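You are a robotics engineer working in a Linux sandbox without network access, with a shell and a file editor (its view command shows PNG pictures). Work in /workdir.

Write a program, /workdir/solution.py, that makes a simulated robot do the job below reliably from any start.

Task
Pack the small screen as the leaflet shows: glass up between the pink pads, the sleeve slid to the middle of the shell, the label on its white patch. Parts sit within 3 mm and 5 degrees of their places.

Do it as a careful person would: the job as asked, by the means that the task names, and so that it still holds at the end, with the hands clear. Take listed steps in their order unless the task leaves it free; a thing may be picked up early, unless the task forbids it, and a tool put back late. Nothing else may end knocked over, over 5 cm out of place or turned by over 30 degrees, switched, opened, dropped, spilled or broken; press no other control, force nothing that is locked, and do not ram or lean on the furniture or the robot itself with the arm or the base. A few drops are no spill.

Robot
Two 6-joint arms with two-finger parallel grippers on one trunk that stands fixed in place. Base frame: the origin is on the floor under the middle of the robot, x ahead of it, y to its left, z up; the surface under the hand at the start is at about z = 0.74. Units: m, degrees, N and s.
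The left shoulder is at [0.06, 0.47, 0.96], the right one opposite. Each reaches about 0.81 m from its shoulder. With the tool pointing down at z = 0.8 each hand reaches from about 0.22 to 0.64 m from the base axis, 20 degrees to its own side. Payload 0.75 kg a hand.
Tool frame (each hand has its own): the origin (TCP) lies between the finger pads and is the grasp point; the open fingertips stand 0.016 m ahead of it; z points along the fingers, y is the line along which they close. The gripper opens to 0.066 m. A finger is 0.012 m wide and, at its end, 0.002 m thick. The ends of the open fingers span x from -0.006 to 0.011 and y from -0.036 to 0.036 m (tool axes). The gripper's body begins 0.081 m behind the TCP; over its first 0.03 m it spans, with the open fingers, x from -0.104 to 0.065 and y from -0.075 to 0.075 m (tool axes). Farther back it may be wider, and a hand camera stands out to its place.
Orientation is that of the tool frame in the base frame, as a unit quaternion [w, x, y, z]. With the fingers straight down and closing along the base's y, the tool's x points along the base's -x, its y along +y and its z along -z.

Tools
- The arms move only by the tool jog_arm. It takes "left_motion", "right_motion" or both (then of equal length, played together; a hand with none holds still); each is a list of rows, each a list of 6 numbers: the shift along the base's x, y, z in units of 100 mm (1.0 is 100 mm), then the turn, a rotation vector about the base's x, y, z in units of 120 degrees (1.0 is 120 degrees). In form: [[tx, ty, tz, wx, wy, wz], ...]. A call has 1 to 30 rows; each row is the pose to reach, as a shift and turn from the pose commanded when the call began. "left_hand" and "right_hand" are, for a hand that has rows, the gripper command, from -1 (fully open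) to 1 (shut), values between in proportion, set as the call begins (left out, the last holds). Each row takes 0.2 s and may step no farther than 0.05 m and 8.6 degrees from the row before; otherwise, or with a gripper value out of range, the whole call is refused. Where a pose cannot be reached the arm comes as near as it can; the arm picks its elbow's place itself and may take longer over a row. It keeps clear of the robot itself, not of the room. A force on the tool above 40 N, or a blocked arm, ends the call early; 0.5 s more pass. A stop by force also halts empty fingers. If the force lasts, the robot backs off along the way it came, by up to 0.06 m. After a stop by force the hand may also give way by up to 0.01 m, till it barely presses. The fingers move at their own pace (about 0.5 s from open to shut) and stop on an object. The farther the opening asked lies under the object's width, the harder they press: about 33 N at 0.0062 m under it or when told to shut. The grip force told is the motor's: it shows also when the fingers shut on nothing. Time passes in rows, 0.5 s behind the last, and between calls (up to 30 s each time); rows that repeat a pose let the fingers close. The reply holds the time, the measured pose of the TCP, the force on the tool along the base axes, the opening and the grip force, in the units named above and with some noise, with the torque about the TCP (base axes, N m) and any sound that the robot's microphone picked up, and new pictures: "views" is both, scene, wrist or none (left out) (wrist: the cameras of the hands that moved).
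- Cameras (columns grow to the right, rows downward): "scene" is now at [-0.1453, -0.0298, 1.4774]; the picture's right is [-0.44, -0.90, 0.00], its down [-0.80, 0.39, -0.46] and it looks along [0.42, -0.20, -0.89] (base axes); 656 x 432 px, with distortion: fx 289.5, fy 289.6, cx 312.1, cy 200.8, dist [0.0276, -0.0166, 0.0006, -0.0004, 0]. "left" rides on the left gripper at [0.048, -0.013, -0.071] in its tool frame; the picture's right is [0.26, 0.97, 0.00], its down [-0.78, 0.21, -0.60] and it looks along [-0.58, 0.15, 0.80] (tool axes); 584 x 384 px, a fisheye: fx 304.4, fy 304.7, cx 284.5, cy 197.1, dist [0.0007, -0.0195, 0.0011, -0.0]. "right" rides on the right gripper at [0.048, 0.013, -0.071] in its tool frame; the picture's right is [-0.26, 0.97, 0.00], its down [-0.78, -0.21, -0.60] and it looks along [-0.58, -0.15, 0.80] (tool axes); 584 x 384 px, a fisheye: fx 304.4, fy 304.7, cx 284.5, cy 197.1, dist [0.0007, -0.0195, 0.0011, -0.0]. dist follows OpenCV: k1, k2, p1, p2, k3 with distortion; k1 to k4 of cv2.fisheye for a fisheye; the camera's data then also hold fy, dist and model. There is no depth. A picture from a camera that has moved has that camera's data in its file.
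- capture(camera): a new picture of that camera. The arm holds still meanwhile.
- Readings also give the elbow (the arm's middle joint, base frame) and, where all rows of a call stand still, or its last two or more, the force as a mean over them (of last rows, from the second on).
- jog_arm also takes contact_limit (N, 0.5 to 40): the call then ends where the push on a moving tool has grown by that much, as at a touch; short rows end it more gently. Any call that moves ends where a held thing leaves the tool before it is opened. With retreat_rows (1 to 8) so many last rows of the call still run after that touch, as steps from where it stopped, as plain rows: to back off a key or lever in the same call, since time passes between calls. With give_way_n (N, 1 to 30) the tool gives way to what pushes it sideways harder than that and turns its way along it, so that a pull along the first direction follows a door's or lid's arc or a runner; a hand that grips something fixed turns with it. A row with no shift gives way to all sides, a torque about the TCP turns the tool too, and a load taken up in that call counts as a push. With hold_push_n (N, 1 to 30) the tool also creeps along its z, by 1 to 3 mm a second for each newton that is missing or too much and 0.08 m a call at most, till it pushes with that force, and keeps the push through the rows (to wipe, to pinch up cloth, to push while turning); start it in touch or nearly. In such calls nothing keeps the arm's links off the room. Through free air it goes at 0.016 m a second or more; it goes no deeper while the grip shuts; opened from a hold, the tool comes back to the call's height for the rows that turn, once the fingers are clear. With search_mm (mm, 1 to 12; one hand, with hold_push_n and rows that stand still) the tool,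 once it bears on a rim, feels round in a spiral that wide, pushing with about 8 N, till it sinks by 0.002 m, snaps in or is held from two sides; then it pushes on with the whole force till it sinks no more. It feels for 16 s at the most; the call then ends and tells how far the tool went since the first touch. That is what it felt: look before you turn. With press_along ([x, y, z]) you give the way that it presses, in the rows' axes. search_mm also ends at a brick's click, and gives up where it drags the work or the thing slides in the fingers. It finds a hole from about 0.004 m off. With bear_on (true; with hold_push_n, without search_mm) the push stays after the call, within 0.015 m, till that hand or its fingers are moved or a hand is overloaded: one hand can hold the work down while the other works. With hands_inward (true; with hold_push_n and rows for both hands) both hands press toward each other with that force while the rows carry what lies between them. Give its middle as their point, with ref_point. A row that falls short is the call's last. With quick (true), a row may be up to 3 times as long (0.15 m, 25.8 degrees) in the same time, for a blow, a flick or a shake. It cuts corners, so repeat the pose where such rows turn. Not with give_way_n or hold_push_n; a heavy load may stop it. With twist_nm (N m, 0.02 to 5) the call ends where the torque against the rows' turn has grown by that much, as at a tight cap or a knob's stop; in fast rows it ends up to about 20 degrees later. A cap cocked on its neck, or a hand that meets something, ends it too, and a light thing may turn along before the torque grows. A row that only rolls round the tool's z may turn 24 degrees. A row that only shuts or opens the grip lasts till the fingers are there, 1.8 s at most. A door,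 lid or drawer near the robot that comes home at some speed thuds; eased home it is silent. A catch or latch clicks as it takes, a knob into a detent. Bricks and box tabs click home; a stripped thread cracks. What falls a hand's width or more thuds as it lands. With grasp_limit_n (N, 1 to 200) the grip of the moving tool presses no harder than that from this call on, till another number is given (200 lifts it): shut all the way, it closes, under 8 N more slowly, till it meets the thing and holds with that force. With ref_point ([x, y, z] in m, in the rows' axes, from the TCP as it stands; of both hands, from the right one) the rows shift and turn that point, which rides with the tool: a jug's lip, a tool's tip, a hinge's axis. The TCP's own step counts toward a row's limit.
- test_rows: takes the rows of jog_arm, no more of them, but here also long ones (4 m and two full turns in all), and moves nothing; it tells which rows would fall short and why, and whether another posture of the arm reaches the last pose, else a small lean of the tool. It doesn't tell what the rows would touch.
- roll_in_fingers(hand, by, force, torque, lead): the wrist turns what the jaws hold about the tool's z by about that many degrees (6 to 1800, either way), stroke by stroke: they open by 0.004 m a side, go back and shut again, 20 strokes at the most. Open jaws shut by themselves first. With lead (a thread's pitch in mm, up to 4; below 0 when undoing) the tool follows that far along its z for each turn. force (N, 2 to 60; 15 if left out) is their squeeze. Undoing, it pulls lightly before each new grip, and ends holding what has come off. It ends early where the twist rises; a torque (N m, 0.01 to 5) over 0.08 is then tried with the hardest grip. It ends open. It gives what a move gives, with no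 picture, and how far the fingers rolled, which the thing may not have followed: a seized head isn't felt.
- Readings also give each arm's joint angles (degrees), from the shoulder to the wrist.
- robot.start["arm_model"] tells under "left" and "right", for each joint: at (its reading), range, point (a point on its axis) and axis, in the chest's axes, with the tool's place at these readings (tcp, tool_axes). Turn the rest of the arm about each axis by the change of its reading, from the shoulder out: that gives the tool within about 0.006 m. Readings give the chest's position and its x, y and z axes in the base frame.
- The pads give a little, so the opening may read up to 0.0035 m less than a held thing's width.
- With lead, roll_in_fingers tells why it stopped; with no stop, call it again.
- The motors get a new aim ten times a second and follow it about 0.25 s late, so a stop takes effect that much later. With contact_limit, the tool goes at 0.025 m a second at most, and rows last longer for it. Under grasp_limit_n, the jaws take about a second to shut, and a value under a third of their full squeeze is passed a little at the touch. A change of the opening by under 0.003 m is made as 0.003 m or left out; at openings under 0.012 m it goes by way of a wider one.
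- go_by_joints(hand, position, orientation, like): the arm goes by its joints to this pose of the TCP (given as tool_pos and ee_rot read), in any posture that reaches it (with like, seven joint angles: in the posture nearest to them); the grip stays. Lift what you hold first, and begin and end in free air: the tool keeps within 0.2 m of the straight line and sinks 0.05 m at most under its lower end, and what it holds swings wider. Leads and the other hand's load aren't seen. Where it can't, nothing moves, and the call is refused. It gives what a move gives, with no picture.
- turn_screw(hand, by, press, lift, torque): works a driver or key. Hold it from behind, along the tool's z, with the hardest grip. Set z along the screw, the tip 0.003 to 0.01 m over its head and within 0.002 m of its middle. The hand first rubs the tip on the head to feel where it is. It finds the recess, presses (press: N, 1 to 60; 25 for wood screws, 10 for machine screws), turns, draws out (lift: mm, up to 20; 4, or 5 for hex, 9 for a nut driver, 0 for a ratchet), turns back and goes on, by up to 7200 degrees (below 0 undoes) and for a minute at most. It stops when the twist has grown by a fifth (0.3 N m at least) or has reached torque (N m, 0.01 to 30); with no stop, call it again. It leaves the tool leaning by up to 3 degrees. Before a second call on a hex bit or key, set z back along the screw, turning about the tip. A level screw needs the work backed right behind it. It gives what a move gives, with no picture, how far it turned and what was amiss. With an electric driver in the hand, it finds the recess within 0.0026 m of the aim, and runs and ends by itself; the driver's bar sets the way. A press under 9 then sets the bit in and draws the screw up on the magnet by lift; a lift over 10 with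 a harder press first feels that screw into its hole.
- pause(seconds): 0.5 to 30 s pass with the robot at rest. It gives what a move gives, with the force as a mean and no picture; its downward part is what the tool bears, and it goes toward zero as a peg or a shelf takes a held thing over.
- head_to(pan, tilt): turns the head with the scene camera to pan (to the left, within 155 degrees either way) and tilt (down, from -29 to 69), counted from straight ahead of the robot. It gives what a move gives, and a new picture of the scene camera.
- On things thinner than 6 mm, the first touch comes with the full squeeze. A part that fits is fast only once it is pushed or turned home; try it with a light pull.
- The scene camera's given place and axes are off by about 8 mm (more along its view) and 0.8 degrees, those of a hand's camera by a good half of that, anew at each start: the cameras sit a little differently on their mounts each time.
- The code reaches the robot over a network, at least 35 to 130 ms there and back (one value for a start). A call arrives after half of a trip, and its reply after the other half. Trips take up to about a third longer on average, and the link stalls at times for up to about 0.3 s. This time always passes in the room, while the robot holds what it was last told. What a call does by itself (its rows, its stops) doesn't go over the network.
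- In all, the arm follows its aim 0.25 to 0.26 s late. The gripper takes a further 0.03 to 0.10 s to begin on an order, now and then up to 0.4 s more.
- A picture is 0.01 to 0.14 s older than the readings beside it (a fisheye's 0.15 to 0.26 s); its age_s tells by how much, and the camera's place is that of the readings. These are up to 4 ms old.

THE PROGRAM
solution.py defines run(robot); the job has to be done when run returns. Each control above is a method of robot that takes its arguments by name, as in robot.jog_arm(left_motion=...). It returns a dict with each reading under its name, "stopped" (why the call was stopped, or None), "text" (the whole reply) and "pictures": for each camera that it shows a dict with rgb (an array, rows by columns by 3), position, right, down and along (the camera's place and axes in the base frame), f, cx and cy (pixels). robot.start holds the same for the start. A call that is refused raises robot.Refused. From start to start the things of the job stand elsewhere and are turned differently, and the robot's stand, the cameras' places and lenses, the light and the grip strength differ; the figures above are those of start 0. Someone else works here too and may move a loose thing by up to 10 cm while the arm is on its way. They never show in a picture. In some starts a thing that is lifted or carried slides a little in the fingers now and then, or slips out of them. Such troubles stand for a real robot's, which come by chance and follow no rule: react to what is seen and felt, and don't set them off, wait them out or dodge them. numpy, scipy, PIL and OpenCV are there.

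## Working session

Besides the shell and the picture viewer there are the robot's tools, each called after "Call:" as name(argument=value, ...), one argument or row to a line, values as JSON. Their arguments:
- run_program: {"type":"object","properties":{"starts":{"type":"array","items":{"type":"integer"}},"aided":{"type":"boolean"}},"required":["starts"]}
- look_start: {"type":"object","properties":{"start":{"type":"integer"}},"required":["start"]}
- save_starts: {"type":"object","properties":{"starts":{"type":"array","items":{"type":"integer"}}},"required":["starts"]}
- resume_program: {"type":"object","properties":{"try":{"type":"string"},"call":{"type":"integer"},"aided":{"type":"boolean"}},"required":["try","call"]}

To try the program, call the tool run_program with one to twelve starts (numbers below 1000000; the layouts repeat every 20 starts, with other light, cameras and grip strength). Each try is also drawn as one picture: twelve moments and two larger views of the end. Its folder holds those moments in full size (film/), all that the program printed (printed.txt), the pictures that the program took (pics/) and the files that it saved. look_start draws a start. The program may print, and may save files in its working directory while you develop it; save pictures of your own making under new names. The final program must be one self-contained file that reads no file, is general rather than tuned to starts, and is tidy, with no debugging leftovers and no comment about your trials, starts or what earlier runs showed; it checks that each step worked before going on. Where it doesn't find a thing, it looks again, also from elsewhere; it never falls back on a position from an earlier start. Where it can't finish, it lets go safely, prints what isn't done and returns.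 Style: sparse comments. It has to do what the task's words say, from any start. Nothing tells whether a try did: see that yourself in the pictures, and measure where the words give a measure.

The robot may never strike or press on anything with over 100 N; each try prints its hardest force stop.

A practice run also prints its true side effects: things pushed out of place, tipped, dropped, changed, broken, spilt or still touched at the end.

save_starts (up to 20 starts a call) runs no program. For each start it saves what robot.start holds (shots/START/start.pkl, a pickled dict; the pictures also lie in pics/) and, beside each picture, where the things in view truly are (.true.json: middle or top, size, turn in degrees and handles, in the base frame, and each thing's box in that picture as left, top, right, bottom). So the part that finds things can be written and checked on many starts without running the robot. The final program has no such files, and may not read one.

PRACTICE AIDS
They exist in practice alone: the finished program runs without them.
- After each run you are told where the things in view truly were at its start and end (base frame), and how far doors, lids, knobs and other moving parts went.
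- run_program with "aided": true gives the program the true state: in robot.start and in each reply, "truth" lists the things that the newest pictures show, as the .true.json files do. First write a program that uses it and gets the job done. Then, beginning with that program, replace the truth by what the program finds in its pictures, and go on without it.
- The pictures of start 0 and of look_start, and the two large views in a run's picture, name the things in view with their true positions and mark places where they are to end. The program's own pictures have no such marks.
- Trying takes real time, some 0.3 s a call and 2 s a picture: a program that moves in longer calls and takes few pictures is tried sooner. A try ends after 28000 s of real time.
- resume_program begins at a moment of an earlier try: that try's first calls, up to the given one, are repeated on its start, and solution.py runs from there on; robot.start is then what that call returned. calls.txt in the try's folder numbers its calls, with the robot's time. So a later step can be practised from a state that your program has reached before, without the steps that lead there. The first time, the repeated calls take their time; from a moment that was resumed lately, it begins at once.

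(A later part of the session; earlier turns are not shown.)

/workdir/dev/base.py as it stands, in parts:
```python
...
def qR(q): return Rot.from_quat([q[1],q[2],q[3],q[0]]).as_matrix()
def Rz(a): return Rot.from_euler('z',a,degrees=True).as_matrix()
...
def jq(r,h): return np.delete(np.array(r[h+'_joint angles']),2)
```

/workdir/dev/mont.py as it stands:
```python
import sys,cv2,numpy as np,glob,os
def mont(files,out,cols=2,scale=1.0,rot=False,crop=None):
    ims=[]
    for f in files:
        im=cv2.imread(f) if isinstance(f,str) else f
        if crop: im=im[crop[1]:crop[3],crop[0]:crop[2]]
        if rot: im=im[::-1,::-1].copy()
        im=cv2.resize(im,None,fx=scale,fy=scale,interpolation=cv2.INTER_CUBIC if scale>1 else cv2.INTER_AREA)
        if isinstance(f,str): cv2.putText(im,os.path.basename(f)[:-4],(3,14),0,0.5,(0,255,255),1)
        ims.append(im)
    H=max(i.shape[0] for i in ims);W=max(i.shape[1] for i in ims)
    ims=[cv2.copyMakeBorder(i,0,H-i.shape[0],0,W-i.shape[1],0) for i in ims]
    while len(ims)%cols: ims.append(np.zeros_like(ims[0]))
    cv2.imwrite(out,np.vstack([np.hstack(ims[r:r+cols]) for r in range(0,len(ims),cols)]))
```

View /workdir/v/a.png

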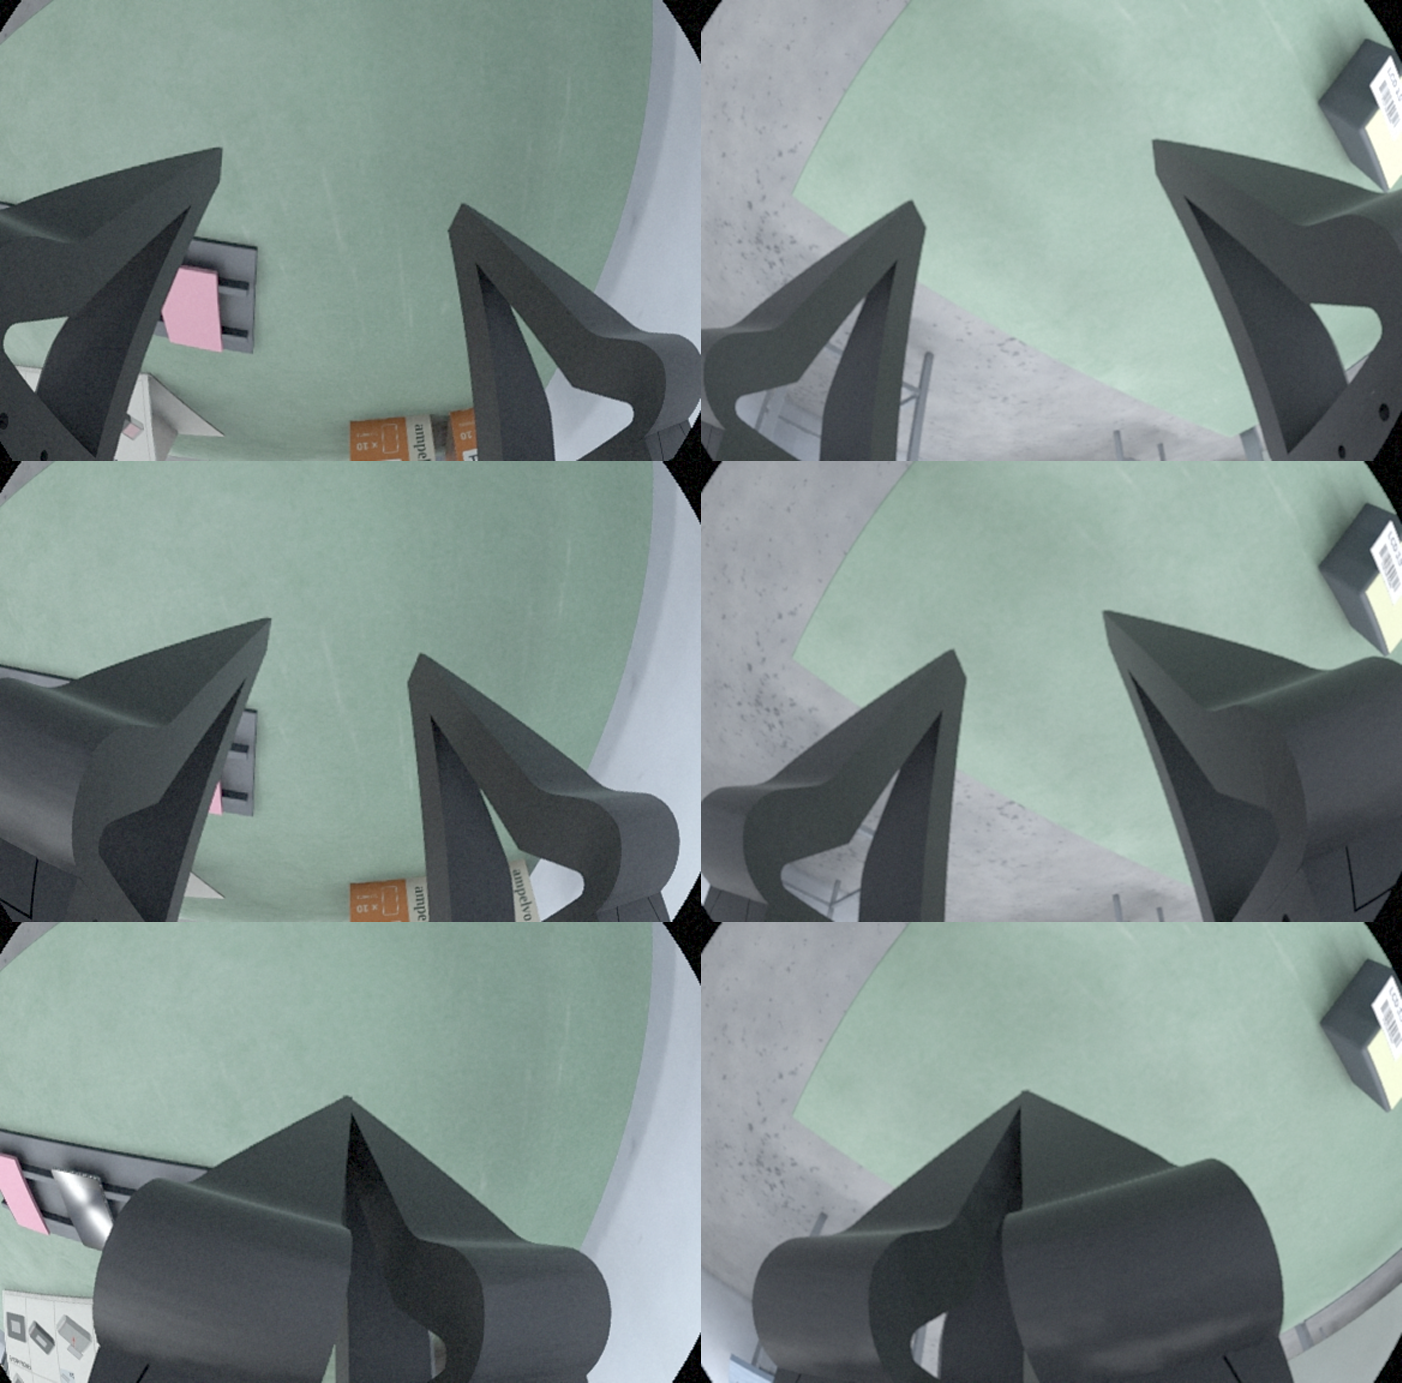

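View /workdir/v/b.png

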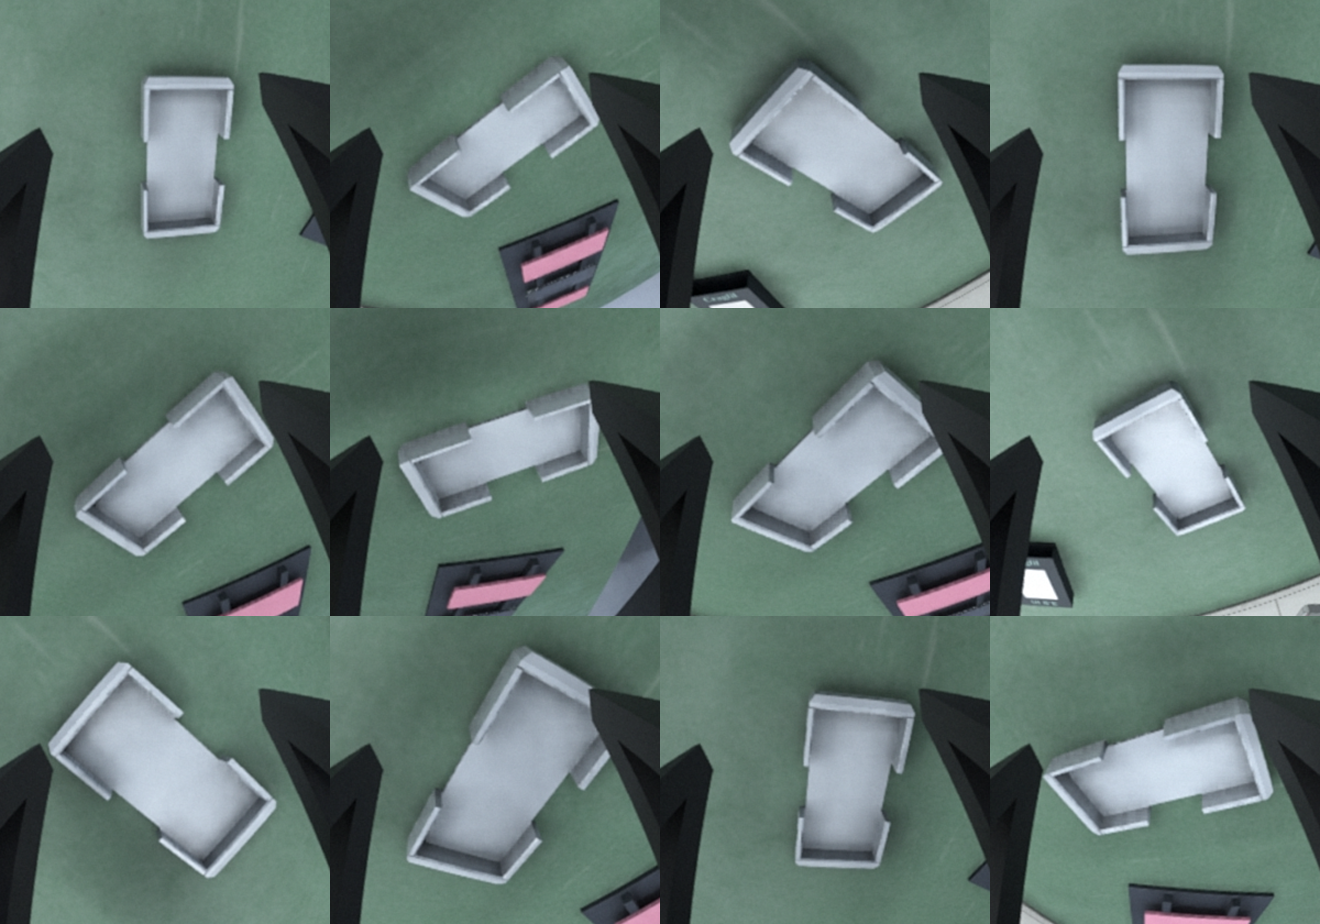

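```bash
cd /workdir/dev; python3 -c "
from mont import *
import pickle
D=pickle.load(open('../runs/004_start2/D.pkl','rb'))
def g(im): return (255*np.clip(im[...,::-1]/140.,0,1)**0.7).astype(np.uint8)
F=[d for d in D if d[0]=='finger']
a=g(F[0][4]['pic']['rgb']); b=g(F[8][4]['pic']['rgb'])
ims=[a[110:190,130:210],a[160:240,350:430],b[125:205,245:325]]
s=cv2.imread('../runs/003_start0/pics/030_right.png')[::-1,::-1]; t=cv2.imread('../runs/003_start0/pics/033_right.png')[::-1,::-1];u=cv2.imread('../runs/003_start0/pics/038_right.png')[::-1,::-1]
ims+=[s[65:145,225:305],t[115:195,312:392],g(u[...,::-1])[190:270,295:375]]
mont(ims,'../v/a.png',3,5.5)
"
```

```text
(no output)
```

View /workdir/v/a.png

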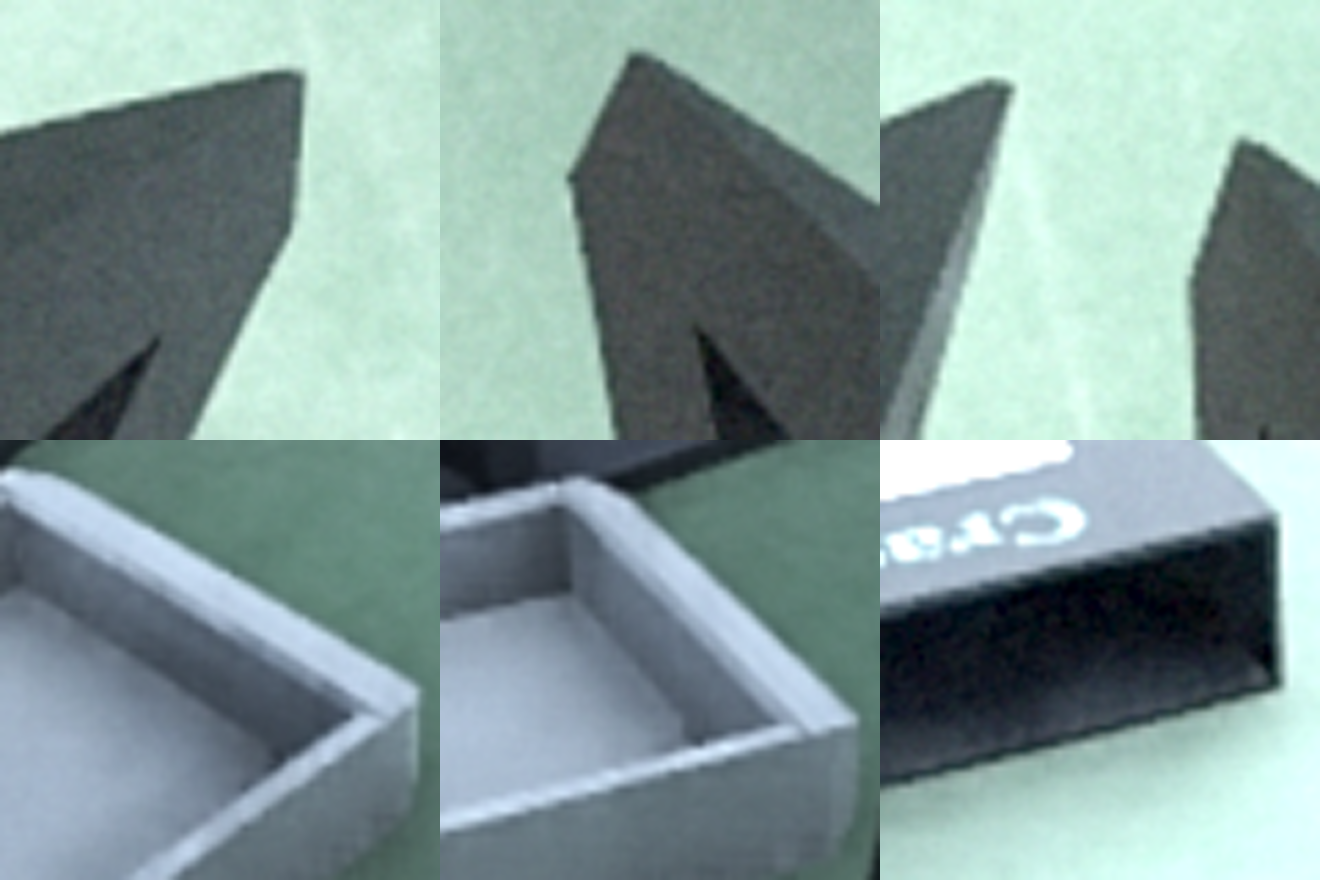

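```bash
cd /workdir/dev; cat > vis0.py <<'E'
from base import *
from scipy.optimize import least_squares
def pose(R=None,p=None):
    T=np.eye(4)
    if R is not None: T[:3,:3]=R
    if p is not None: T[:3,3]=p
    return T
def exp6(x): return pose(Rot.from_rotvec(x[3:]).as_matrix(),x[:3])
def log6(T): return np.r_[T[:3,3],Rot.from_matrix(T[:3,:3]).as_rotvec()]
inv=np.linalg.inv
def ap(T,P): return np.asarray(P)@T[:3,:3].T+T[:3,3]
def orth(R): u,_,v=np.linalg.svd(R); return u@v
def campose(p): return pose(orth(np.c_[p['right'],p['down'],p['along']]),p['position'])
class View:
    def __init__(s,p):
        s.p=p; s.rgb=p['rgb']; s.img=cv2.GaussianBlur(p['rgb'].astype(np.float32),(0,0),0.7); s.T=campose(p)
        s.f=np.array([p['f'],p['fy']]); s.c=np.array([p['cx'],p['cy']]); s.k=np.array(p['dist'],float)
    def proj(s,P):
        r=np.hypot(P[...,0],P[...,1])+1e-12; t=np.arctan2(r,P[...,2]); t2=t*t;k=s.k
        return P[...,:2]*(t*(1+t2*(k[0]+t2*(k[1]+t2*(k[2]+t2*k[3]))))/r)[...,None]*s.f+s.c
    def rays(s,uv):
        m=(np.asarray(uv,float)-s.c)/s.f; d=np.linalg.norm(m,axis=-1)+1e-12; t=d.copy();k=s.k
        for i in range(10): t2=t*t; t=d/(1+t2*(k[0]+t2*(k[1]+t2*(k[2]+t2*k[3]))))
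        return np.concatenate([m*(np.sin(t)/d)[...,None],np.cos(t)[...,None]],-1)
    def sample(s,uv,img=None):
        uv=uv.astype(np.float32)
        return cv2.remap(s.img if img is None else img,uv[...,0],uv[...,1],cv2.INTER_LINEAR,borderMode=cv2.BORDER_REPLICATE)
    def inside(s,uv,m=4):
        h,w=s.rgb.shape[:2]
        return (uv[:,0]>m)&(uv[:,0]<w-1-m)&(uv[:,1]>m)&(uv[:,1]<h-1-m)&(np.linalg.norm(uv-s.c,axis=1)<285)
X0={'left':pose(orth(np.array([[0.2573,0.9664,0],[-0.7755,0.2062,-0.597],[-0.5768,0.1535,0.8024]]).T),[0.048,-0.0127,-0.071]),
    'right':pose(orth(np.array([[-0.2557,0.9667,0],[-0.7756,-0.205,-0.597],[-0.577,-0.153,0.8023]]).T),[0.0475,0.0125,-0.0707])}
E
cat > f1.py <<'E'
from vis0 import *
from mont import mont
D=pickle.load(open('../runs/004_start2/D.pkl','rb'))
F=[d for d in D if d[0]=='finger']
v=View(F[0][4]['pic']); X=X0['left']
def onface(uv,y):
    d=v.rays(np.array(uv)/1.2)@X[:3,:3].T; return (X[:3,3]+d*((y-X[1,3])/d[:,1])[:,None])*1000
print(onface([(462,204),(449,231),(478,264),(475,440),(501,440),(570,387),(590,334)],0.033))
print(onface([(222,148),(221,180),(190,207),(115,440),(98,455),(72,316),(75,242)],-0.033))
S=[pickle.load(open(f'../shots/{i}/start.pkl','rb')) for i in range(20)]
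for h in X0:
    x=np.array([log6(inv(X0[h])@inv(pose(qR(s[h+'_ee_rot']),s[h+'_tool_pos']))@campose(s['pictures'][h])) for s in S]); print(x.mean(0)*1000,x.std(0)*1000)
E
python3 f1.py
```

```text
[[  7.1964  33.      12.9951]
 [ -2.1437  33.      12.6184]
 [  3.3831  33.      -8.2513]
 [-14.9954  33.     -44.6515]
 [ -6.6575  33.     -48.4466]
 [ 13.1834  33.     -48.7683]
 [ 20.7866  33.     -44.2438]]
[[  7.5035 -33.      11.8606]
 [ -3.3901 -33.      14.542 ]
 [  4.4382 -33.     -11.369 ]
 [ -8.0862 -33.     -56.3667]
 [ -3.101  -33.     -60.8509]
 [ 17.864  -33.     -52.383 ]
 [ 24.5716 -33.     -48.4649]]
[ 0.0554 -0.103   0.0165  0.4417 -0.738   0.1897] [0.2829 0.1887 0.1592 1.0778 1.4167 1.0679]
[ 0.247  -0.431   0.0769  0.165  -0.2752  0.2608] [0.6814 0.5152 0.3951 1.1531 0.9968 0.8973]
```

```bash
cd /workdir/dev; cat > f2.py <<'E'
from vis0 import *
from mont import mont
from scipy.sparse import lil_matrix
obs=[]  # (mount idx, hand, view, width)
hands=[]
for st in range(20):
    s=pickle.load(open(f'../shots/{st}/start.pkl','rb'))
    for h in X0:
        obs.append((len(hands),View(s['pictures'][h]),s[h+'_width']))
        if st in(0,2,13):
            for d in pickle.load(open(f'../runs/004_start{st}/D.pkl','rb')):
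                if d[0]=='finger' and d[1]==h and d[4][h+'_width']>0.005: obs.append((len(hands),View(d[4]['pic']),d[4][h+'_width']))
        hands.append(h)
# segments: tip, far edge, back edge
M=np.array([[[6,0,15],[-4,0,15]],[[-4,0,15],[-13,0,-45]],[[6,1.5,15],[19,21,-30]]],float)/1000
N=[5,25,25]; RANGE=[(0.25,0.75),(0.05,0.95),(0.06,0.85)]
def pts(M,w,e=0):
    P=np.vstack([m[0]+(np.linspace(*r,n)+e)[:,None]*(m[1]-m[0]) for m,n,r in zip(M,N,RANGE)])+[0,w/2,0]
    return np.vstack([P,P*[1,-1,1]])
def uvn(v,X,M,w):
    uv=v.proj(ap(inv(X),pts(M,w))); t=v.proj(ap(inv(X),pts(M,w,0.01)))-uv; t/=np.linalg.norm(t,axis=1)[:,None]
    n=t[:,::-1]*[1,-1]; sg=np.r_[np.ones(30),-np.ones(25)]; n*=np.r_[sg,-sg][:,None]
    return uv,n
def meas(v,uv,n,r):
    s=np.arange(-r-1,r+1.01,0.5); g=np.sqrt(v.sample(uv[:,None]+s[None,:,None]*n[:,None]).mean(-1)+5)
    g=v.sample(uv[:,None]+s[None,:,None]*n[:,None]).mean(-1)
    d=g[:,2:]-g[:,:-2]; k=d[:,1:-1].argmax(1)+1; i=np.arange(len(k))
    a,b,c=d[i,k-1],d[i,k],d[i,k+1]; off=s[k+1]+0.25*(a-c)/np.minimum(a-2*b+c,-1e-6)
    ok=(b>8)&(k>1)&(k<d.shape[1]-2)&v.inside(uv)&(g[i,np.maximum(k-3,0)]<60)
    return uv+off[:,None]*n,ok
x=np.zeros((len(hands),6))
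# coarse: shift search
for mi,v,w in obs:
    if x[mi].any(): continue
    best=-1e9; g=v.img.mean(-1)
    for d in np.mgrid[-9:10:1.5,-9:10:1.5,-12:13:2].reshape(3,-1).T/1000:
        X=X0[hands[mi]]@pose(None,d); uv,n=uvn(v,X,M,w)
        sc=np.minimum(v.sample((uv+4*n)[None],g)-v.sample((uv-4*n)[None],g),30).sum()
        if sc>best: best=sc; x[mi,:3]=d
    if mi<2: print(x[mi],best)
for it,r in enumerate((12,8,5,3,2,2)):
    E=[]
    for mi,v,w in obs:
        uv,n=uvn(v,X0[hands[mi]]@exp6(x[mi]),M,w); e,ok=meas(v,uv,n,r); E.append((e,n,ok))
    def res(z):
        Mz=z[:18].reshape(3,2,3); xz=z[18:].reshape(-1,6); out=[]
        for (mi,v,w),(e,n,ok) in zip(obs,E):
            out.append(((v.proj(ap(inv(X0[hands[mi]]@exp6(xz[mi])),pts(Mz,w)))-e)*n).sum(1)*ok/0.3)
        t=(M[:,1]-M[:,0]); t/=np.linalg.norm(t,axis=1)[:,None]
        return np.r_[np.concatenate(out),(xz/[.003,.003,.004,.005,.005,.005]).ravel(),((Mz-M)*t[:,None]).sum(-1).ravel()/1e-4]
    n0=len(obs)*110; sp=lil_matrix((n0+x.size+6,18+x.size)); sp[:,:18]=1
    for k,(mi,_,_) in enumerate(obs): sp[k*110:k*110+110,18+mi*6:24+mi*6]=1
    for k in range(x.size): sp[n0+k,18+k]=1
    z=np.r_[M.ravel(),x.ravel()]
    from scipy.optimize._numdiff import approx_derivative,group_columns
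    gr=group_columns(sp)
    for k in range(4):
        J=approx_derivative(res,z,method='2-point',abs_step=1e-6,sparsity=(sp,gr)).toarray(); rr=res(z); W=np.ones(len(rr)); W[:n0]=1/(1+(rr[:n0]/r)**2)
        z=z-np.linalg.solve(J.T@(J*W[:,None]),J.T@(rr*W))
    M=z[:18].reshape(3,2,3); x=z[18:].reshape(-1,6); rr=res(z)[:n0]*0.3; ok=np.concatenate([e[2] for e in E])
    print(r,ok.mean(),np.median(np.abs(rr[ok])),np.percentile(np.abs(rr[ok]),90)); 
print((M*1000).round(2).tolist()); print(x.mean(0)*1000,x.std(0)*1000); print(x[[0,1,4,5,26,27]]*1000)
R=np.where(ok,rr,np.nan).reshape(len(obs),110); print(np.nanmedian(R,0).round(2))
pickle.dump((M,x),open('fingers.pkl','wb'))
E
time python3 f2.py
```

```text
[0.003 0.006 0.004 0.    0.    0.   ] 665.6111
[0.009  0.0075 0.01   0.     0.     0.    ] 559.40515
12 0.1111244019138756 1.6920801639336958 10.647925388349627
8 0.09760765550239234 0.9002962897128493 4.438698191326832
5 0.075 0.6368265625802724 3.2162715335974132
3 0.061483253588516744 0.36143048003614453 1.9473825484894145
2 0.053229665071770335 0.2757278194430266 1.6811172035932351
2 0.05502392344497608 0.24298179619474647 1.2773327487874166
[[[3.5, -12.86, 28.15], [1.87, 26.86, -6.44]], [[9.89, -6.87, 14.3], [8.64, -3.69, -48.39]], [[17.39, -14.38, 9.45], [35.41, -19.73, -42.14]]]
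[ 0.9392  0.364   0.3373  0.4189 -1.099  -0.4338] [6.2613 4.8483 9.8929 5.9224 6.109  6.8435]
[[  9.7886  -0.1696  -4.9206  -2.1832 -21.7008 -29.1736]
 [  8.1083   4.8981 -17.4681  -5.5188  -6.0997  -0.9242]
 [ 10.978    4.2245 -11.2343  12.0281 -22.3307 -18.4666]
 [  0.2927   1.9158   4.1734   0.3534  -0.5436   2.479 ]
 [-19.6406  -4.4022 -46.1188 -22.3351  -0.0505   3.2367]
 [ -0.2336   5.3061   6.8786   8.371    5.1428   5.9429]]
[-0.84 -0.09 -0.19  0.18 -0.04  0.71 -0.09 -1.33 -1.1  -0.52  0.01  0.59  1.07  0.97  0.26  0.3  -0.08  0.91 -0.13 -0.26  0.07  0.27 -0.29  0.17 -0.08  0.01
  0.11  0.16  0.02  0.   -0.01   nan  1.33  0.34  0.22  0.55  0.13 -0.08  0.01 -0.42 -1.12 -0.9  -0.25  1.31   nan  0.02   nan -0.58 -0.21 -0.06 -0.09  0.67
  0.21  0.56 -0.93  0.08  0.11  0.03 -0.15 -0.52   nan   nan  0.05 -1.17   nan  0.77  0.14 -0.63 -0.34  0.07  0.4   0.52 -0.07 -0.11 -0.08  0.    0.12  0.45
  0.03 -0.26 -0.01 -0.09 -0.16  0.15  0.19  0.17  0.07 -0.12 -0.12  0.16 -0.12 -0.88   nan   nan   nan  0.73  0.12 -0.13 -0.22 -0.16  0.02 -0.08 -0.04  0.1
 -0.13  0.11 -0.03 -0.13  0.11  0.11]/workdir/dev/f2.py:63: RuntimeWarning: All-NaN slice encountered
  R=np.where(ok,rr,np.nan).reshape(len(obs),110); print(np.nanmedian(R,0).round(2))

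real	0m18.923s
user	0m21.429s
sys	0m0.392s
```

```bash
cd /workdir/dev; sed -i 's/n=t\[:,::-1\]\*\[1,-1\]/n=t[:,::-1]*[-1,1]/' f2.py; time python3 f2.py
```

```text
[-0.0015  0.      0.006   0.      0.      0.    ] 2936.5166
[0.    0.    0.004 0.    0.    0.   ] 3058.6917
12 0.9102870813397129 0.12283717586784793 0.3352579304227922
8 0.9285885167464115 0.10956407943614221 0.2864418249019886
5 0.9325358851674641 0.10780351545124423 0.31671011508138847
3 0.935287081339713 0.10313357234926397 0.3110047455646076
2 0.9334928229665072 0.1031213583417005 0.3212968729676267
2 0.9342105263157895 0.10400680682669566 0.3184015170095909
[[[5.7, -0.03, 15.99], [-4.37, 0.01, 15.24]], [[-1.77, 0.11, 14.29], [-22.91, 6.02, -43.87]], [[8.57, 1.95, 15.72], [17.75, 22.01, -30.12]]]
[ 0.4281 -0.3002  0.0079 -0.4953  0.4183  1.1153] [2.8515 2.8903 6.287  4.2488 4.4536 5.1978]
[[-2.0317 -1.1932  4.2746 -2.4323  5.0696  5.844 ]
 [ 0.7089 -0.9657  2.1624 -3.2003 -7.3665 -2.3703]
 [ 0.5891 -3.2225  0.9663 -7.2144 -1.4168  8.0812]
 [ 1.9161 -1.6493  1.8957 -0.9804  4.2994  6.3223]
 [-1.3698 -2.7221 -4.9179  0.2998  3.7772 -4.0739]
 [ 3.51   -0.5402  4.7554 -2.6569 -5.9581  7.8269]]
[ 0.13 -0.01 -0.1  -0.21  0.26 -0.01 -0.   -0.02 -0.01 -0.01 -0.02 -0.02  0.01 -0.05 -0.03 -0.01  0.02  0.01 -0.    0.01 -0.01  0.02 -0.01  0.04  0.04  0.01
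 -0.02  0.02  0.    0.05  0.02  0.   -0.01  0.01 -0.02 -0.01  0.03  0.03 -0.03 -0.   -0.05 -0.02  0.    0.01 -0.01 -0.   -0.02  0.02 -0.03 -0.02 -0.02 -0.01
  0.01  0.    0.02  0.09  0.02 -0.09 -0.27  0.21  0.04  0.01 -0.01 -0.01  0.02 -0.01  0.02  0.    0.    0.01  0.02  0.01  0.03  0.04  0.03  0.01  0.05 -0.03
  0.04  0.02 -0.03  0.01 -0.02 -0.02  0.01 -0.01  0.02  0.01  0.    0.01 -0.01 -0.01  0.02  0.01  0.04 -0.    0.01  0.03  0.03  0.   -0.01 -0.02  0.03 -0.03
 -0.01  0.02 -0.04  0.   -0.01  0.  ]
real	0m18.135s
user	0m20.725s
sys	0m0.311s
```

```bash
cd /workdir/dev; cat > c1.py <<'E'
from vis0 import *
from mont import mont
import json
def table_colour(rgb):
    f=cv2.blur(rgb.astype(np.float32),(5,5)).reshape(-1,3)+4; l=np.log(f)
    g=l[:,1]-(l[:,0]+l[:,2])/2
    m=(g>0.6*np.percentile(g[f[:,1]>40],97))&(f[:,1]>40)
    return np.median(f[m],0)-4
ims=[]
for i in (0,3,4,6,7,9,14,19):
    s=pickle.load(open(f'../shots/{i}/start.pkl','rb'))
    row=[]
    for c in('scene','left','right'):
        rgb=s['pictures'][c]['rgb']; t=table_colour(rgb); row.append(t.round())
        if c=='scene' or (c=='right'):
            l=np.log(cv2.GaussianBlur(rgb.astype(np.float32),(0,0),0.8)+8)-np.log(t+8)
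            m=(l[...,0]+l[...,2])/2-l[...,1]; lum=l.mean(-1); y=l[...,0]-l[...,2]
            g0=np.log(t[1]+8)-(np.log(t[0]+8)+np.log(t[2]+8))/2
            o=np.clip(np.dstack([128+lum*100,128+y*250,m/g0*128+30]),0,255).astype(np.uint8)
            ims.append(o[:260,60:560])
    print(i,*row)
mont(ims,'../v/a.png',4,0.66)
E
python3 c1.py
```

```text
0 [ 84. 111. 108.] [ 92. 124. 114.] [119. 156. 146.]
3 [122. 153. 133.] [112. 142. 124.] [143. 176. 156.]
4 [131. 158. 138.] [ 84. 107.  92.] [161. 183. 160.]
6 [ 90. 110.  96.] [ 86. 111.  99.] [125. 150. 130.]
7 [153. 184. 159.] [ 92. 116. 103.] [117. 136. 118.]
9 [ 86. 107.  88.] [ 96. 119. 102.] [114. 136. 111.]
14 [ 82. 104.  96.] [ 91. 118. 107.] [113. 140. 127.]
19 [ 93. 108.  87.] [ 82. 101.  84.] [127. 151. 125.]
```

View /workdir/v/a.png

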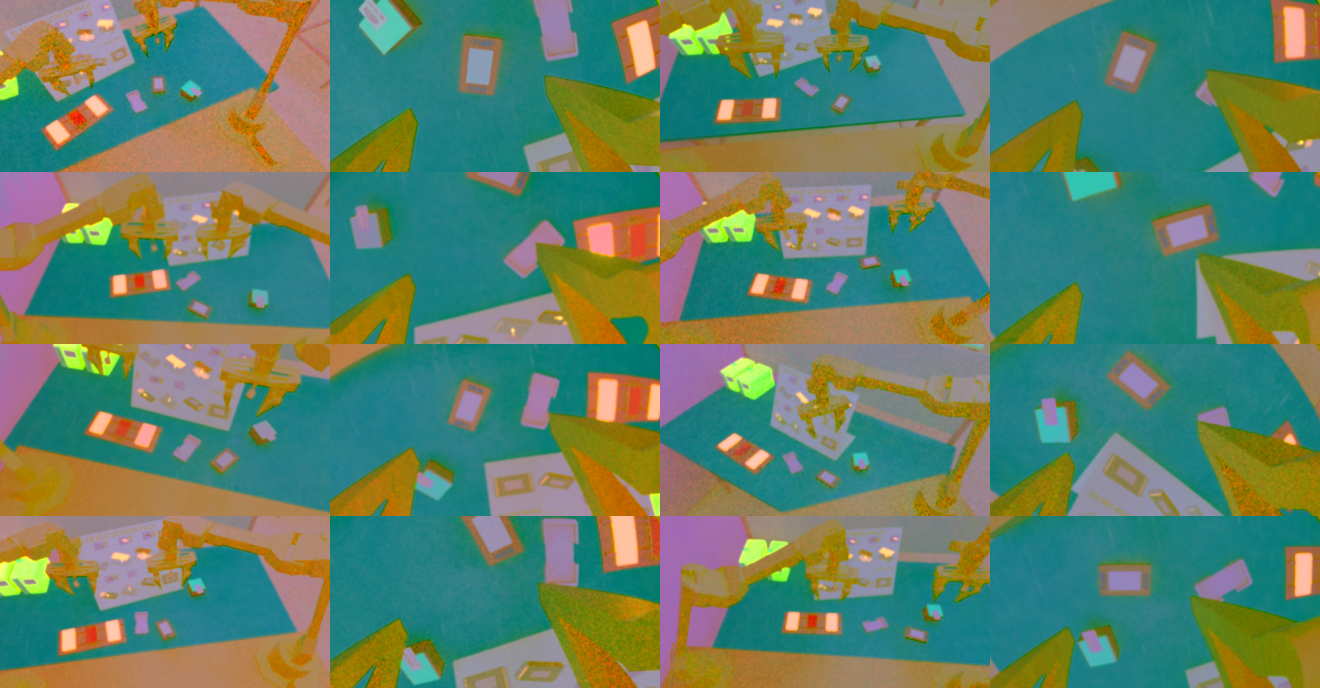

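```bash
cd /workdir/dev; cat > vis1.py <<'E'
from vis0 import *
from scipy.spatial import ConvexHull
import itertools
def box(x0,x1,y0,y1,z0,z1): return np.array(list(itertools.product((x0,x1),(y0,y1),(z0,z1))),float)
class Body:
    def __init__(s,parts,gap=0.003):
        s.planes=[];s.mat=[];V=[];S=[];n0=0
        for v,m in parts:
            v=np.array(v,float)/1000; h=ConvexHull(v); eq=np.unique(h.equations.round(7),axis=0)
            s.planes.append(eq); s.mat.append(m)
            on=np.abs(v@eq[:,:3].T+eq[:,3])<1e-6
            for i,j in itertools.combinations(h.vertices,2):
                L=np.linalg.norm(v[i]-v[j])
                if (on[i]&on[j]).sum()>1 and L>0.002:
                    n=int(np.ceil(L/gap)); S+=[(n0+i,n0+j,(k+.5)/n) for k in range(n)]
            V.append(v); n0+=len(v)
        s.V=np.vstack(V); s.S=np.array(S); s.P=s.points(s.V); i,j=s.S[:,:2].astype(int).T
        s.t=s.V[j]-s.V[i]; s.t/=np.linalg.norm(s.t,axis=1)[:,None]; s.mat=np.array(s.mat+[0])
    def points(s,V):
        i,j=s.S[:,:2].astype(int).T; return V[i]+(V[j]-V[i])*s.S[:,2:]
    def cast(s,T,d):
        Ti=inv(T); o=Ti[:3,3]; d=d@Ti[:3,:3].T; D=[]
        for eq in s.planes:
            a=d@eq[:,:3].T; t=-(eq[:,:3]@o+eq[:,3])/np.where(np.abs(a)<1e-12,1e-12,a)
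            t0=np.where(a<0,t,0).max(1); t1=np.where(a>=0,t,9).min(1); D.append(np.where(t0<t1,t0,9))
        D=np.array(D+[np.full(len(d),8.)]); k=D.argmin(0); return D.min(0),s.mat[k]
TABLE,GREY,PINK,DARK,WHITE,YELLOW=range(6)
def shell_parts(L=57,W=28,H=14,nl=5,ty=2,tt=2,tb=2,nh=19,fw=25,ft=1.5,wi=26,li=50.5):
    P=[(box(-nh,nh,-fw,fw,0,ft),GREY)]
    for sx in(1,-1):
        P.append((np.vstack([box(li,L-nl,-W,W,0,H),box(L,L,-W+ty,W-ty,tb,H-tt)[:4]])*[sx,1,1],GREY))
        P.append((box(nh,li,-wi,wi,0,ft)*[sx,1,1],GREY))
        for sy in(1,-1): P.append((box(nh,li,wi,W,0,H)*[sx,sy,1],GREY))
    return P
def sleeve_parts(L=48,W=30,H=17,pl=28,pw=16): return [(box(-L,L,-W,W,0,H),DARK),(box(-pl,pl,-pw,pw,H-1,H+0.02),WHITE)]
def pad_parts(L=49,W=24.5,H=4): return [(box(-L,L,-W,W,0,H),PINK)]
def finger_body(w):
    f=np.array([[-3,-.7,17],[10,-.7,17],[-3,3,17],[10,3,17],[-27,0,-50],[-27,30,-50],[28,0,-50],[28,30,-50],[20,23,-30]])+[0,w*500,0]
    b=box(-20,30,0,42,-80,-32)+[0,w*500,0]
    return Body([(v*[1,s,1],DARK) for v in(f,b) for s in(1,-1)],1)
LUM=np.ones(3)/3; GRN=np.array([-.5,1,-.5]); RED=np.array([1,-1,0.])
CH={(GREY,TABLE):(-GRN,3),(PINK,TABLE):(RED,8),(DARK,TABLE):(-LUM,8),(WHITE,DARK):(LUM,15)}
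def outline(v,body,T,occ=()):
    P=ap(T,body.P); uv=v.proj(P); t=v.proj(ap(T,body.P+body.t*1e-4))-uv; t/=np.linalg.norm(t,axis=1)[:,None]; n=t[:,::-1]*[-1,1]
    d=np.linalg.norm(P,axis=1); ok=v.inside(uv)&(body.cast(T,P/d[:,None])[0]>d-0.001)
    idx=np.nonzero(ok)[0]; uv,n,d=uv[idx],n[idx],d[idx]
    m=[body.cast(T,v.rays(uv+k*n))[1] for k in(-1.5,-0.15,0.15,1.5)]
    ok=(m[0]==m[1])&(m[2]==m[3])&(m[1]!=m[2])
    for b,Tb in occ:
        for k in(-3,3): ok&=b.cast(Tb,v.rays(uv+k*n))[0]>d
    fl=m[1]<m[2]; n=np.where(fl[:,None],-n,n); a=np.maximum(m[1],m[2]); b=np.minimum(m[1],m[2])
    ok&=np.array([k in CH for k in zip(a,b)],bool)
    return idx[ok],uv[ok],n[ok],a[ok],b[ok]
def meas(v,uv,n,a,b,r):
    W=np.array([CH[k][0] for k in zip(a,b)]); thr=np.array([CH[k][1] for k in zip(a,b)])
    s=np.arange(-r-1,r+1.01,0.5); t=n[:,::-1]*[-1,1]; g=0
    for k in(-1,0,1): g=g+np.einsum('nsc,nc->ns',v.sample((uv+k*t)[:,None]+s[None,:,None]*n[:,None]),W)/3
    d=g[:,:-2]-g[:,2:]; pk=(d[:,1:-1]>=d[:,2:])&(d[:,1:-1]>d[:,:-2])
    k=(d[:,1:-1]*pk*np.exp(-0.5*(s[2:-2]/r)**2)).argmax(1)+1; i=np.arange(len(k))
    p,q,c=d[i,k-1],d[i,k],d[i,k+1]; off=s[k+1]+0.25*(p-c)/np.minimum(p-2*q+c,-1e-6)
    ok=(q>thr)&pk[i,k-1]
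    return uv+np.where(ok,off,0)[:,None]*n,ok
def fit(v,body,T,occ=(),sig=(.02,.02,.02,.06,.06,.1),rs=(10,6,4,3,2,2)):
    T0=T
    for r in rs:
        idx,uv,n,a,b=outline(v,body,T,occ)
        if len(idx)<10: return None
        e,ok=meas(v,uv,n,a,b,r); P=body.P[idx]
        for it in range(4):
            f=lambda x:((v.proj(ap(T@exp6(x),P))-e)*n).sum(1)
            r0=f(np.zeros(6)); J=np.array([(f(d*1e-6)-r0)/1e-6 for d in np.eye(6)]).T
            w=ok/(1+(r0/(0.25*r))**2)/(0.25*r)**2; Pw=1/np.array(sig)**2
            H=J.T@(J*w[:,None])+np.diag(Pw); T=T@exp6(-np.linalg.solve(H,J.T@(w*r0)+Pw*log6(inv(T0)@T)))
    return dict(T=T,H=H,idx=idx,e=e,n=n,ok=ok,res=r0,good=(ok&(np.abs(r0)<1)).mean(),uv=uv)
def shift_search(v,body,T,occ=(),R=0.04):
    idx,uv,n,a,b=outline(v,body,T); W=np.array([CH[k][0]/CH[k][1] for k in zip(a,b)]); best=(-1e9,)
    for yaw in range(-8,9,4):
        D=np.mgrid[-R:R:0.002,-R:R:0.002,0:1].reshape(3,-1).T
        U=v.proj(ap(T,(body.P[idx]@Rz(yaw).T)[None]+D[:,None]))
        sc=np.clip(((v.sample(U-3*n)-v.sample(U+3*n))*W).sum(-1),-1,4).sum(1); k=sc.argmax()
        if sc[k]>best[0]: best=(sc[k],T@pose(Rz(yaw),D[k]))
    return best[1]
def draw(v,f,scale=2,half=110):
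    im=cv2.resize(v.rgb[...,::-1],None,fx=scale,fy=scale,interpolation=cv2.INTER_CUBIC)
    for u,ok,r in zip(f['uv'],f['ok'],f['res']):
        cv2.circle(im,tuple(((u+.5)*scale-.5).round().astype(int).tolist()),1,(0,255,0) if ok and abs(r)<1 else (0,0,255),-1)
    c=(f['uv'].mean(0)*scale).astype(int); im=cv2.copyMakeBorder(im,400,400,400,400,0); h=int(half*scale)
    return im[c[1]+400-h:c[1]+400+h,c[0]+400-h:c[0]+400+h]
E
cat > o1.py <<'E'
from vis1 import *
from mont import mont
M,xm=pickle.load(open('fingers.pkl','rb'))
Bd={'moulded screen shell':Body(shell_parts()),'card sleeve':Body(sleeve_parts()),'foam pad':Body(pad_parts())}
out=[];ims=[]
for st in(0,2,13):
    for tag,h,p,R,r in pickle.load(open(f'../runs/004_start{st}/D.pkl','rb')):
        if 'pic' not in r or tag=='finger': continue
        v=View(r['pic']); X=X0[h]@exp6(xm[st*2+(h=='right')]); Hr=pose(qR(r[h+'_ee_rot']),r[h+'_tool_pos']); Hr=v.T@inv(X0[h])
        occ=[(finger_body(r[h+'_width']),inv(X))]
        for t in r['truth']:
            if t['name'] not in Bd: continue
            Tw=pose(Rz(t['yaw']),t['centre'][:2]+[t['foot_top_z'][0]]); T=inv(Hr@X)@Tw; b=Bd[t['name']]
            if len(outline(v,b,T,occ)[0])<50 or np.linalg.norm(T[:3,3])>0.3: continue
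            f=fit(v,b,shift_search(v,b,T),occ)
            if f is None: continue
            Ht=Tw@inv(f['T'])@inv(X)
            out.append(dict(st=st,h=h,name=t['name'],Tw=Tw,f=f,X=X,Hr=Hr,q=jq(r,h),r={k:r[k] for k in r if k!='pic'},pic=r['pic'],cmd=(p,R)))
            if t['name']==tag or tag=='small phone screen':
                if st==2: print(st,h,t['name'][:9],len(f['idx']),'%.2f %.2f'%(f['good'],np.median(np.abs(f['res'][f['ok']]))),((Ht[:3,3]-Hr[:3,3])*1000).round(1),Rot.from_matrix(Hr[:3,:3].T@Ht[:3,:3]).as_rotvec(degrees=True).round(1),jq(r,h).round())
                if st==2: ims.append(draw(v,f,1.5))
pickle.dump(out,open('o1.pkl','wb')); mont(ims[::4][:12],'../v/a.png',4)
E
time python3 o1.py
```

```text
2 right card slee 166 0.69 0.17 [1.4 2.  1.4] [-1.5 -0.4  0.4] [ 32.  21. 117.  11.  35.  27.]
2 right card slee 152 0.59 0.15 [ 3.6 11.2  2.5] [ 0.8  5.9 -0.5] [ 37.  32.  96. -11.  67.  -2.]
2 right card slee 168 0.51 0.16 [2.2 2.1 2.4] [-2.3  1.1 -0. ] [31. 29. 99.  9. 61. 27.]
2 right card slee 175 0.63 0.31 [ 9.2 14.2  4.1] [2.  5.6 0.4] [33. 24. 99.  1. 70. 13.]
2 right card slee 161 0.72 0.21 [-0.2 13.8  4.3] [-2.2  5.3  0.2] [ 34.  27. 100. -13.  58. -54.]
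2 right card slee 176 0.72 0.13 [2.2 0.1 1. ] [-2.1 -0.7 -0.2] [ 26.  14. 114.  16.  55.   8.]
2 right card slee 168 0.39 0.16 [ -4.8   4.3 -10.7] [ 0.2 -4.   0.3] [30. 30. 86.  9. 84. 23.]
2 right card slee 178 0.78 0.17 [-1.6  4.4  0.3] [-1.   1.1  0.2] [ 52.  24. 100. -14.  62.  85.]
2 right card slee 178 0.51 0.17 [ 4.1 15.9  2. ] [0.5 5.8 1. ] [ 31.  33.  87.  -2.  80. -22.]
2 right card slee 172 0.66 0.18 [ 7.5 11.2  8.2] [1.9 5.1 1.4] [ 25.  25. 102.  11.  65. -13.]
2 right card slee 174 0.72 0.21 [ 1.5 14.2  6.9] [-0.8  4.9  1.6] [ 26.  31.  88.  -2.  75. -57.]
2 right card slee 150 0.67 0.13 [ 1.5  1.6 -1.9] [-0.8 -2.6 -0.1] [ 27.  22. 111.   3.  47. -32.]
2 right card slee 176 0.65 0.12 [-1.2  3.9  2.3] [-1.   1.1  0.6] [ 47.  18. 120. -20.  34.  88.]
2 right card slee 176 0.70 0.18 [ 2.3 24.2  5.1] [-1.6  6.4 -0.2] [ 35.  21.  96. -16.  74. -45.]
2 left foam pad 48 1.00 0.09 [-1.7 -3.6 -1.4] [-1.2 -1.6  4.6] [32. 31. 92.  8. 72. 12.]
2 left foam pad 72 0.97 0.08 [ 5.3 10.9  3.6] [ 0.1 -1.3  6.6] [ 28.  23. 112.   7.  40. -53.]
2 left foam pad 84 0.93 0.08 [-1.3 -3.4  0.3] [-1.8 -0.8  5.4] [ 28.  23. 112.   7.  40. -53.]
2 left foam pad 104 0.98 0.13 [ 3.6  1.5 -9.5] [-1.6 -2.8  5.3] [ 34.  39.  74.  -9.  88. -59.]
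2 left foam pad 92 1.00 0.06 [-1.  -4.2 -1.7] [-2.3  0.4  4.4] [ 34.  39.  74.  -9.  88. -59.]
2 left foam pad 73 1.00 0.12 [-2.4 -3.5 -0.5] [-1.5 -2.1  4.8] [ 34.  18. 100.   1.  72.   2.]
2 left foam pad 50 1.00 0.04 [ 2.2 -4.5  0.1] [-0.1 -1.2  5.2] [38. 24. 98.  4. 66. 41.]
2 left foam pad 56 1.00 0.09 [ 0.3 -7.7 -1.6] [-0.7 -1.8  4. ] [38. 24. 98.  4. 66. 41.]
2 left foam pad 75 1.00 0.05 [-0.3 -6.2  0.6] [ 1.9 -1.2  5. ] [48. 28. 95. -8. 62. 87.]
2 left foam pad 103 0.98 0.10 [-2.5 -6.8 -1.3] [ 1.6 -1.6  4.8] [48. 28. 95. -8. 62. 87.]
2 left foam pad 104 1.00 0.10 [ 8.5  2.9 -5.5] [-0.4 -3.   5.8] [ 26.  12. 118.  -1.  40. -67.]
2 left foam pad 97 1.00 0.09 [-2.3 -4.1  0.8] [-2.4 -0.2  5.3] [ 26.  12. 118.  -1.  40. -67.]
2 left foam pad 104 1.00 0.15 [  4.7   4.  -11.7] [-1.1 -1.6  5.4] [ 20.  34.  80.   7.  82. -80.]
2 left foam pad 104 1.00 0.09 [ 0.4 -0.2 -1.5] [-1.4  0.2  4.9] [ 20.  34.  80.   7.  82. -80.]
2 left foam pad 87 0.94 0.10 [ 8.7 12.7  3.7] [ 0.7 -2.1  6.8] [ 25.  13. 126.  11.  25. -67.]
2 left foam pad 94 0.95 0.07 [-1.5 -3.8  1.5] [-1.8 -0.5  5.6] [ 25.  13. 126.  11.  25. -67.]
2 left foam pad 71 0.73 0.06 [-1.3 -1.1  1. ] [-1.2 -1.4  5.6] [ 25.  16. 121.  18.  36. -46.]
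2 left foam pad 54 0.94 0.14 [-2.7 -6.2 -1.7] [-2.  -1.2  5.1] [ 36.  18. 113.  -2.  46.  -1.]
2 left foam pad 75 1.00 0.09 [ 3.5  1.2 -3.4] [-0.   0.4  5.2] [ 24.  26. 102.  32.  59.  36.]
2 left foam pad 73 1.00 0.07 [-4.9 -1.1  0.9] [ 0.2 -1.4  5.3] [ 24.  26. 102.  32.  59.  36.]
2 right moulded s 139 0.59 0.30 [-0.1  2.3  0.1] [-2.  -0.9 -0.9] [47. 27. 91. 17. 70. 18.]
2 right moulded s 122 0.74 0.22 [0.7 5.6 0.9] [ 0.7 -1.1 -0.2] [ 38.  27. 103.  26.  52. -52.]
2 right moulded s 137 0.47 0.22 [-2.7  5.6  1. ] [-0.4  0.8 -0.2] [63. 36. 85. -7. 57. 94.]
2 right moulded s 153 0.64 0.40 [-4.1  8.7 -1.9] [ 1.1 -1.7  0. ] [47. 36. 79. 16. 77. 21.]
2 right moulded s 126 0.63 0.14 [ 0.8  4.  -0.7] [-0.7 -1.7 -1.1] [ 42.  35.  86.  14.  70. -34.]
2 right moulded s 122 0.73 0.17 [-0.4  6.   1.7] [ 0.8 -0.6 -0.4] [ 37.  35.  89.  20.  63. -70.]
2 right moulded s 121 0.59 0.29 [-5.6  4.3  1.8] [ 0.9 -1.6  0.3] [ 50.  28. 102.   5.  44. -13.]
2 right moulded s 135 0.56 0.30 [-4.8  4.2 -0.8] [-1.3 -0.1 -0.8] [65. 32. 86. -6. 63. 79.]
2 right moulded s 136 0.58 0.30 [-0.9  2.8 -1.2] [-2.  -0.7 -1.1] [45. 34. 90. 32. 55. 54.]
2 right moulded s 118 0.50 0.31 [-6.   4.8  2.8] [ 0.6 -1.5  1.1] [50. 35. 92.  8. 54. -4.]
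2 right moulded s 165 0.53 0.37 [-5.5  4.9 -3.6] [-0.5 -2.7 -0.5] [52. 31. 87.  8. 69. 24.]
2 right moulded s 112 0.61 0.35 [-6.1  4.3  2.9] [ 1.  -0.7  0.2] [ 53.  26. 105.  -8.  41. -26.]
2 right moulded s 137 0.76 0.32 [-5.4  7.5 -3.5] [ 0.7 -1.6 -0.2] [49. 46. 59. 10. 98.  9.]
2 right moulded s 113 0.61 0.17 [ 0.7  4.3 -0.5] [-0.2 -2.3 -0.9] [ 49.  28. 100.  -1.  46. -46.]
real	0m23.876s
user	0m23.352s
sys	0m2.235s
```

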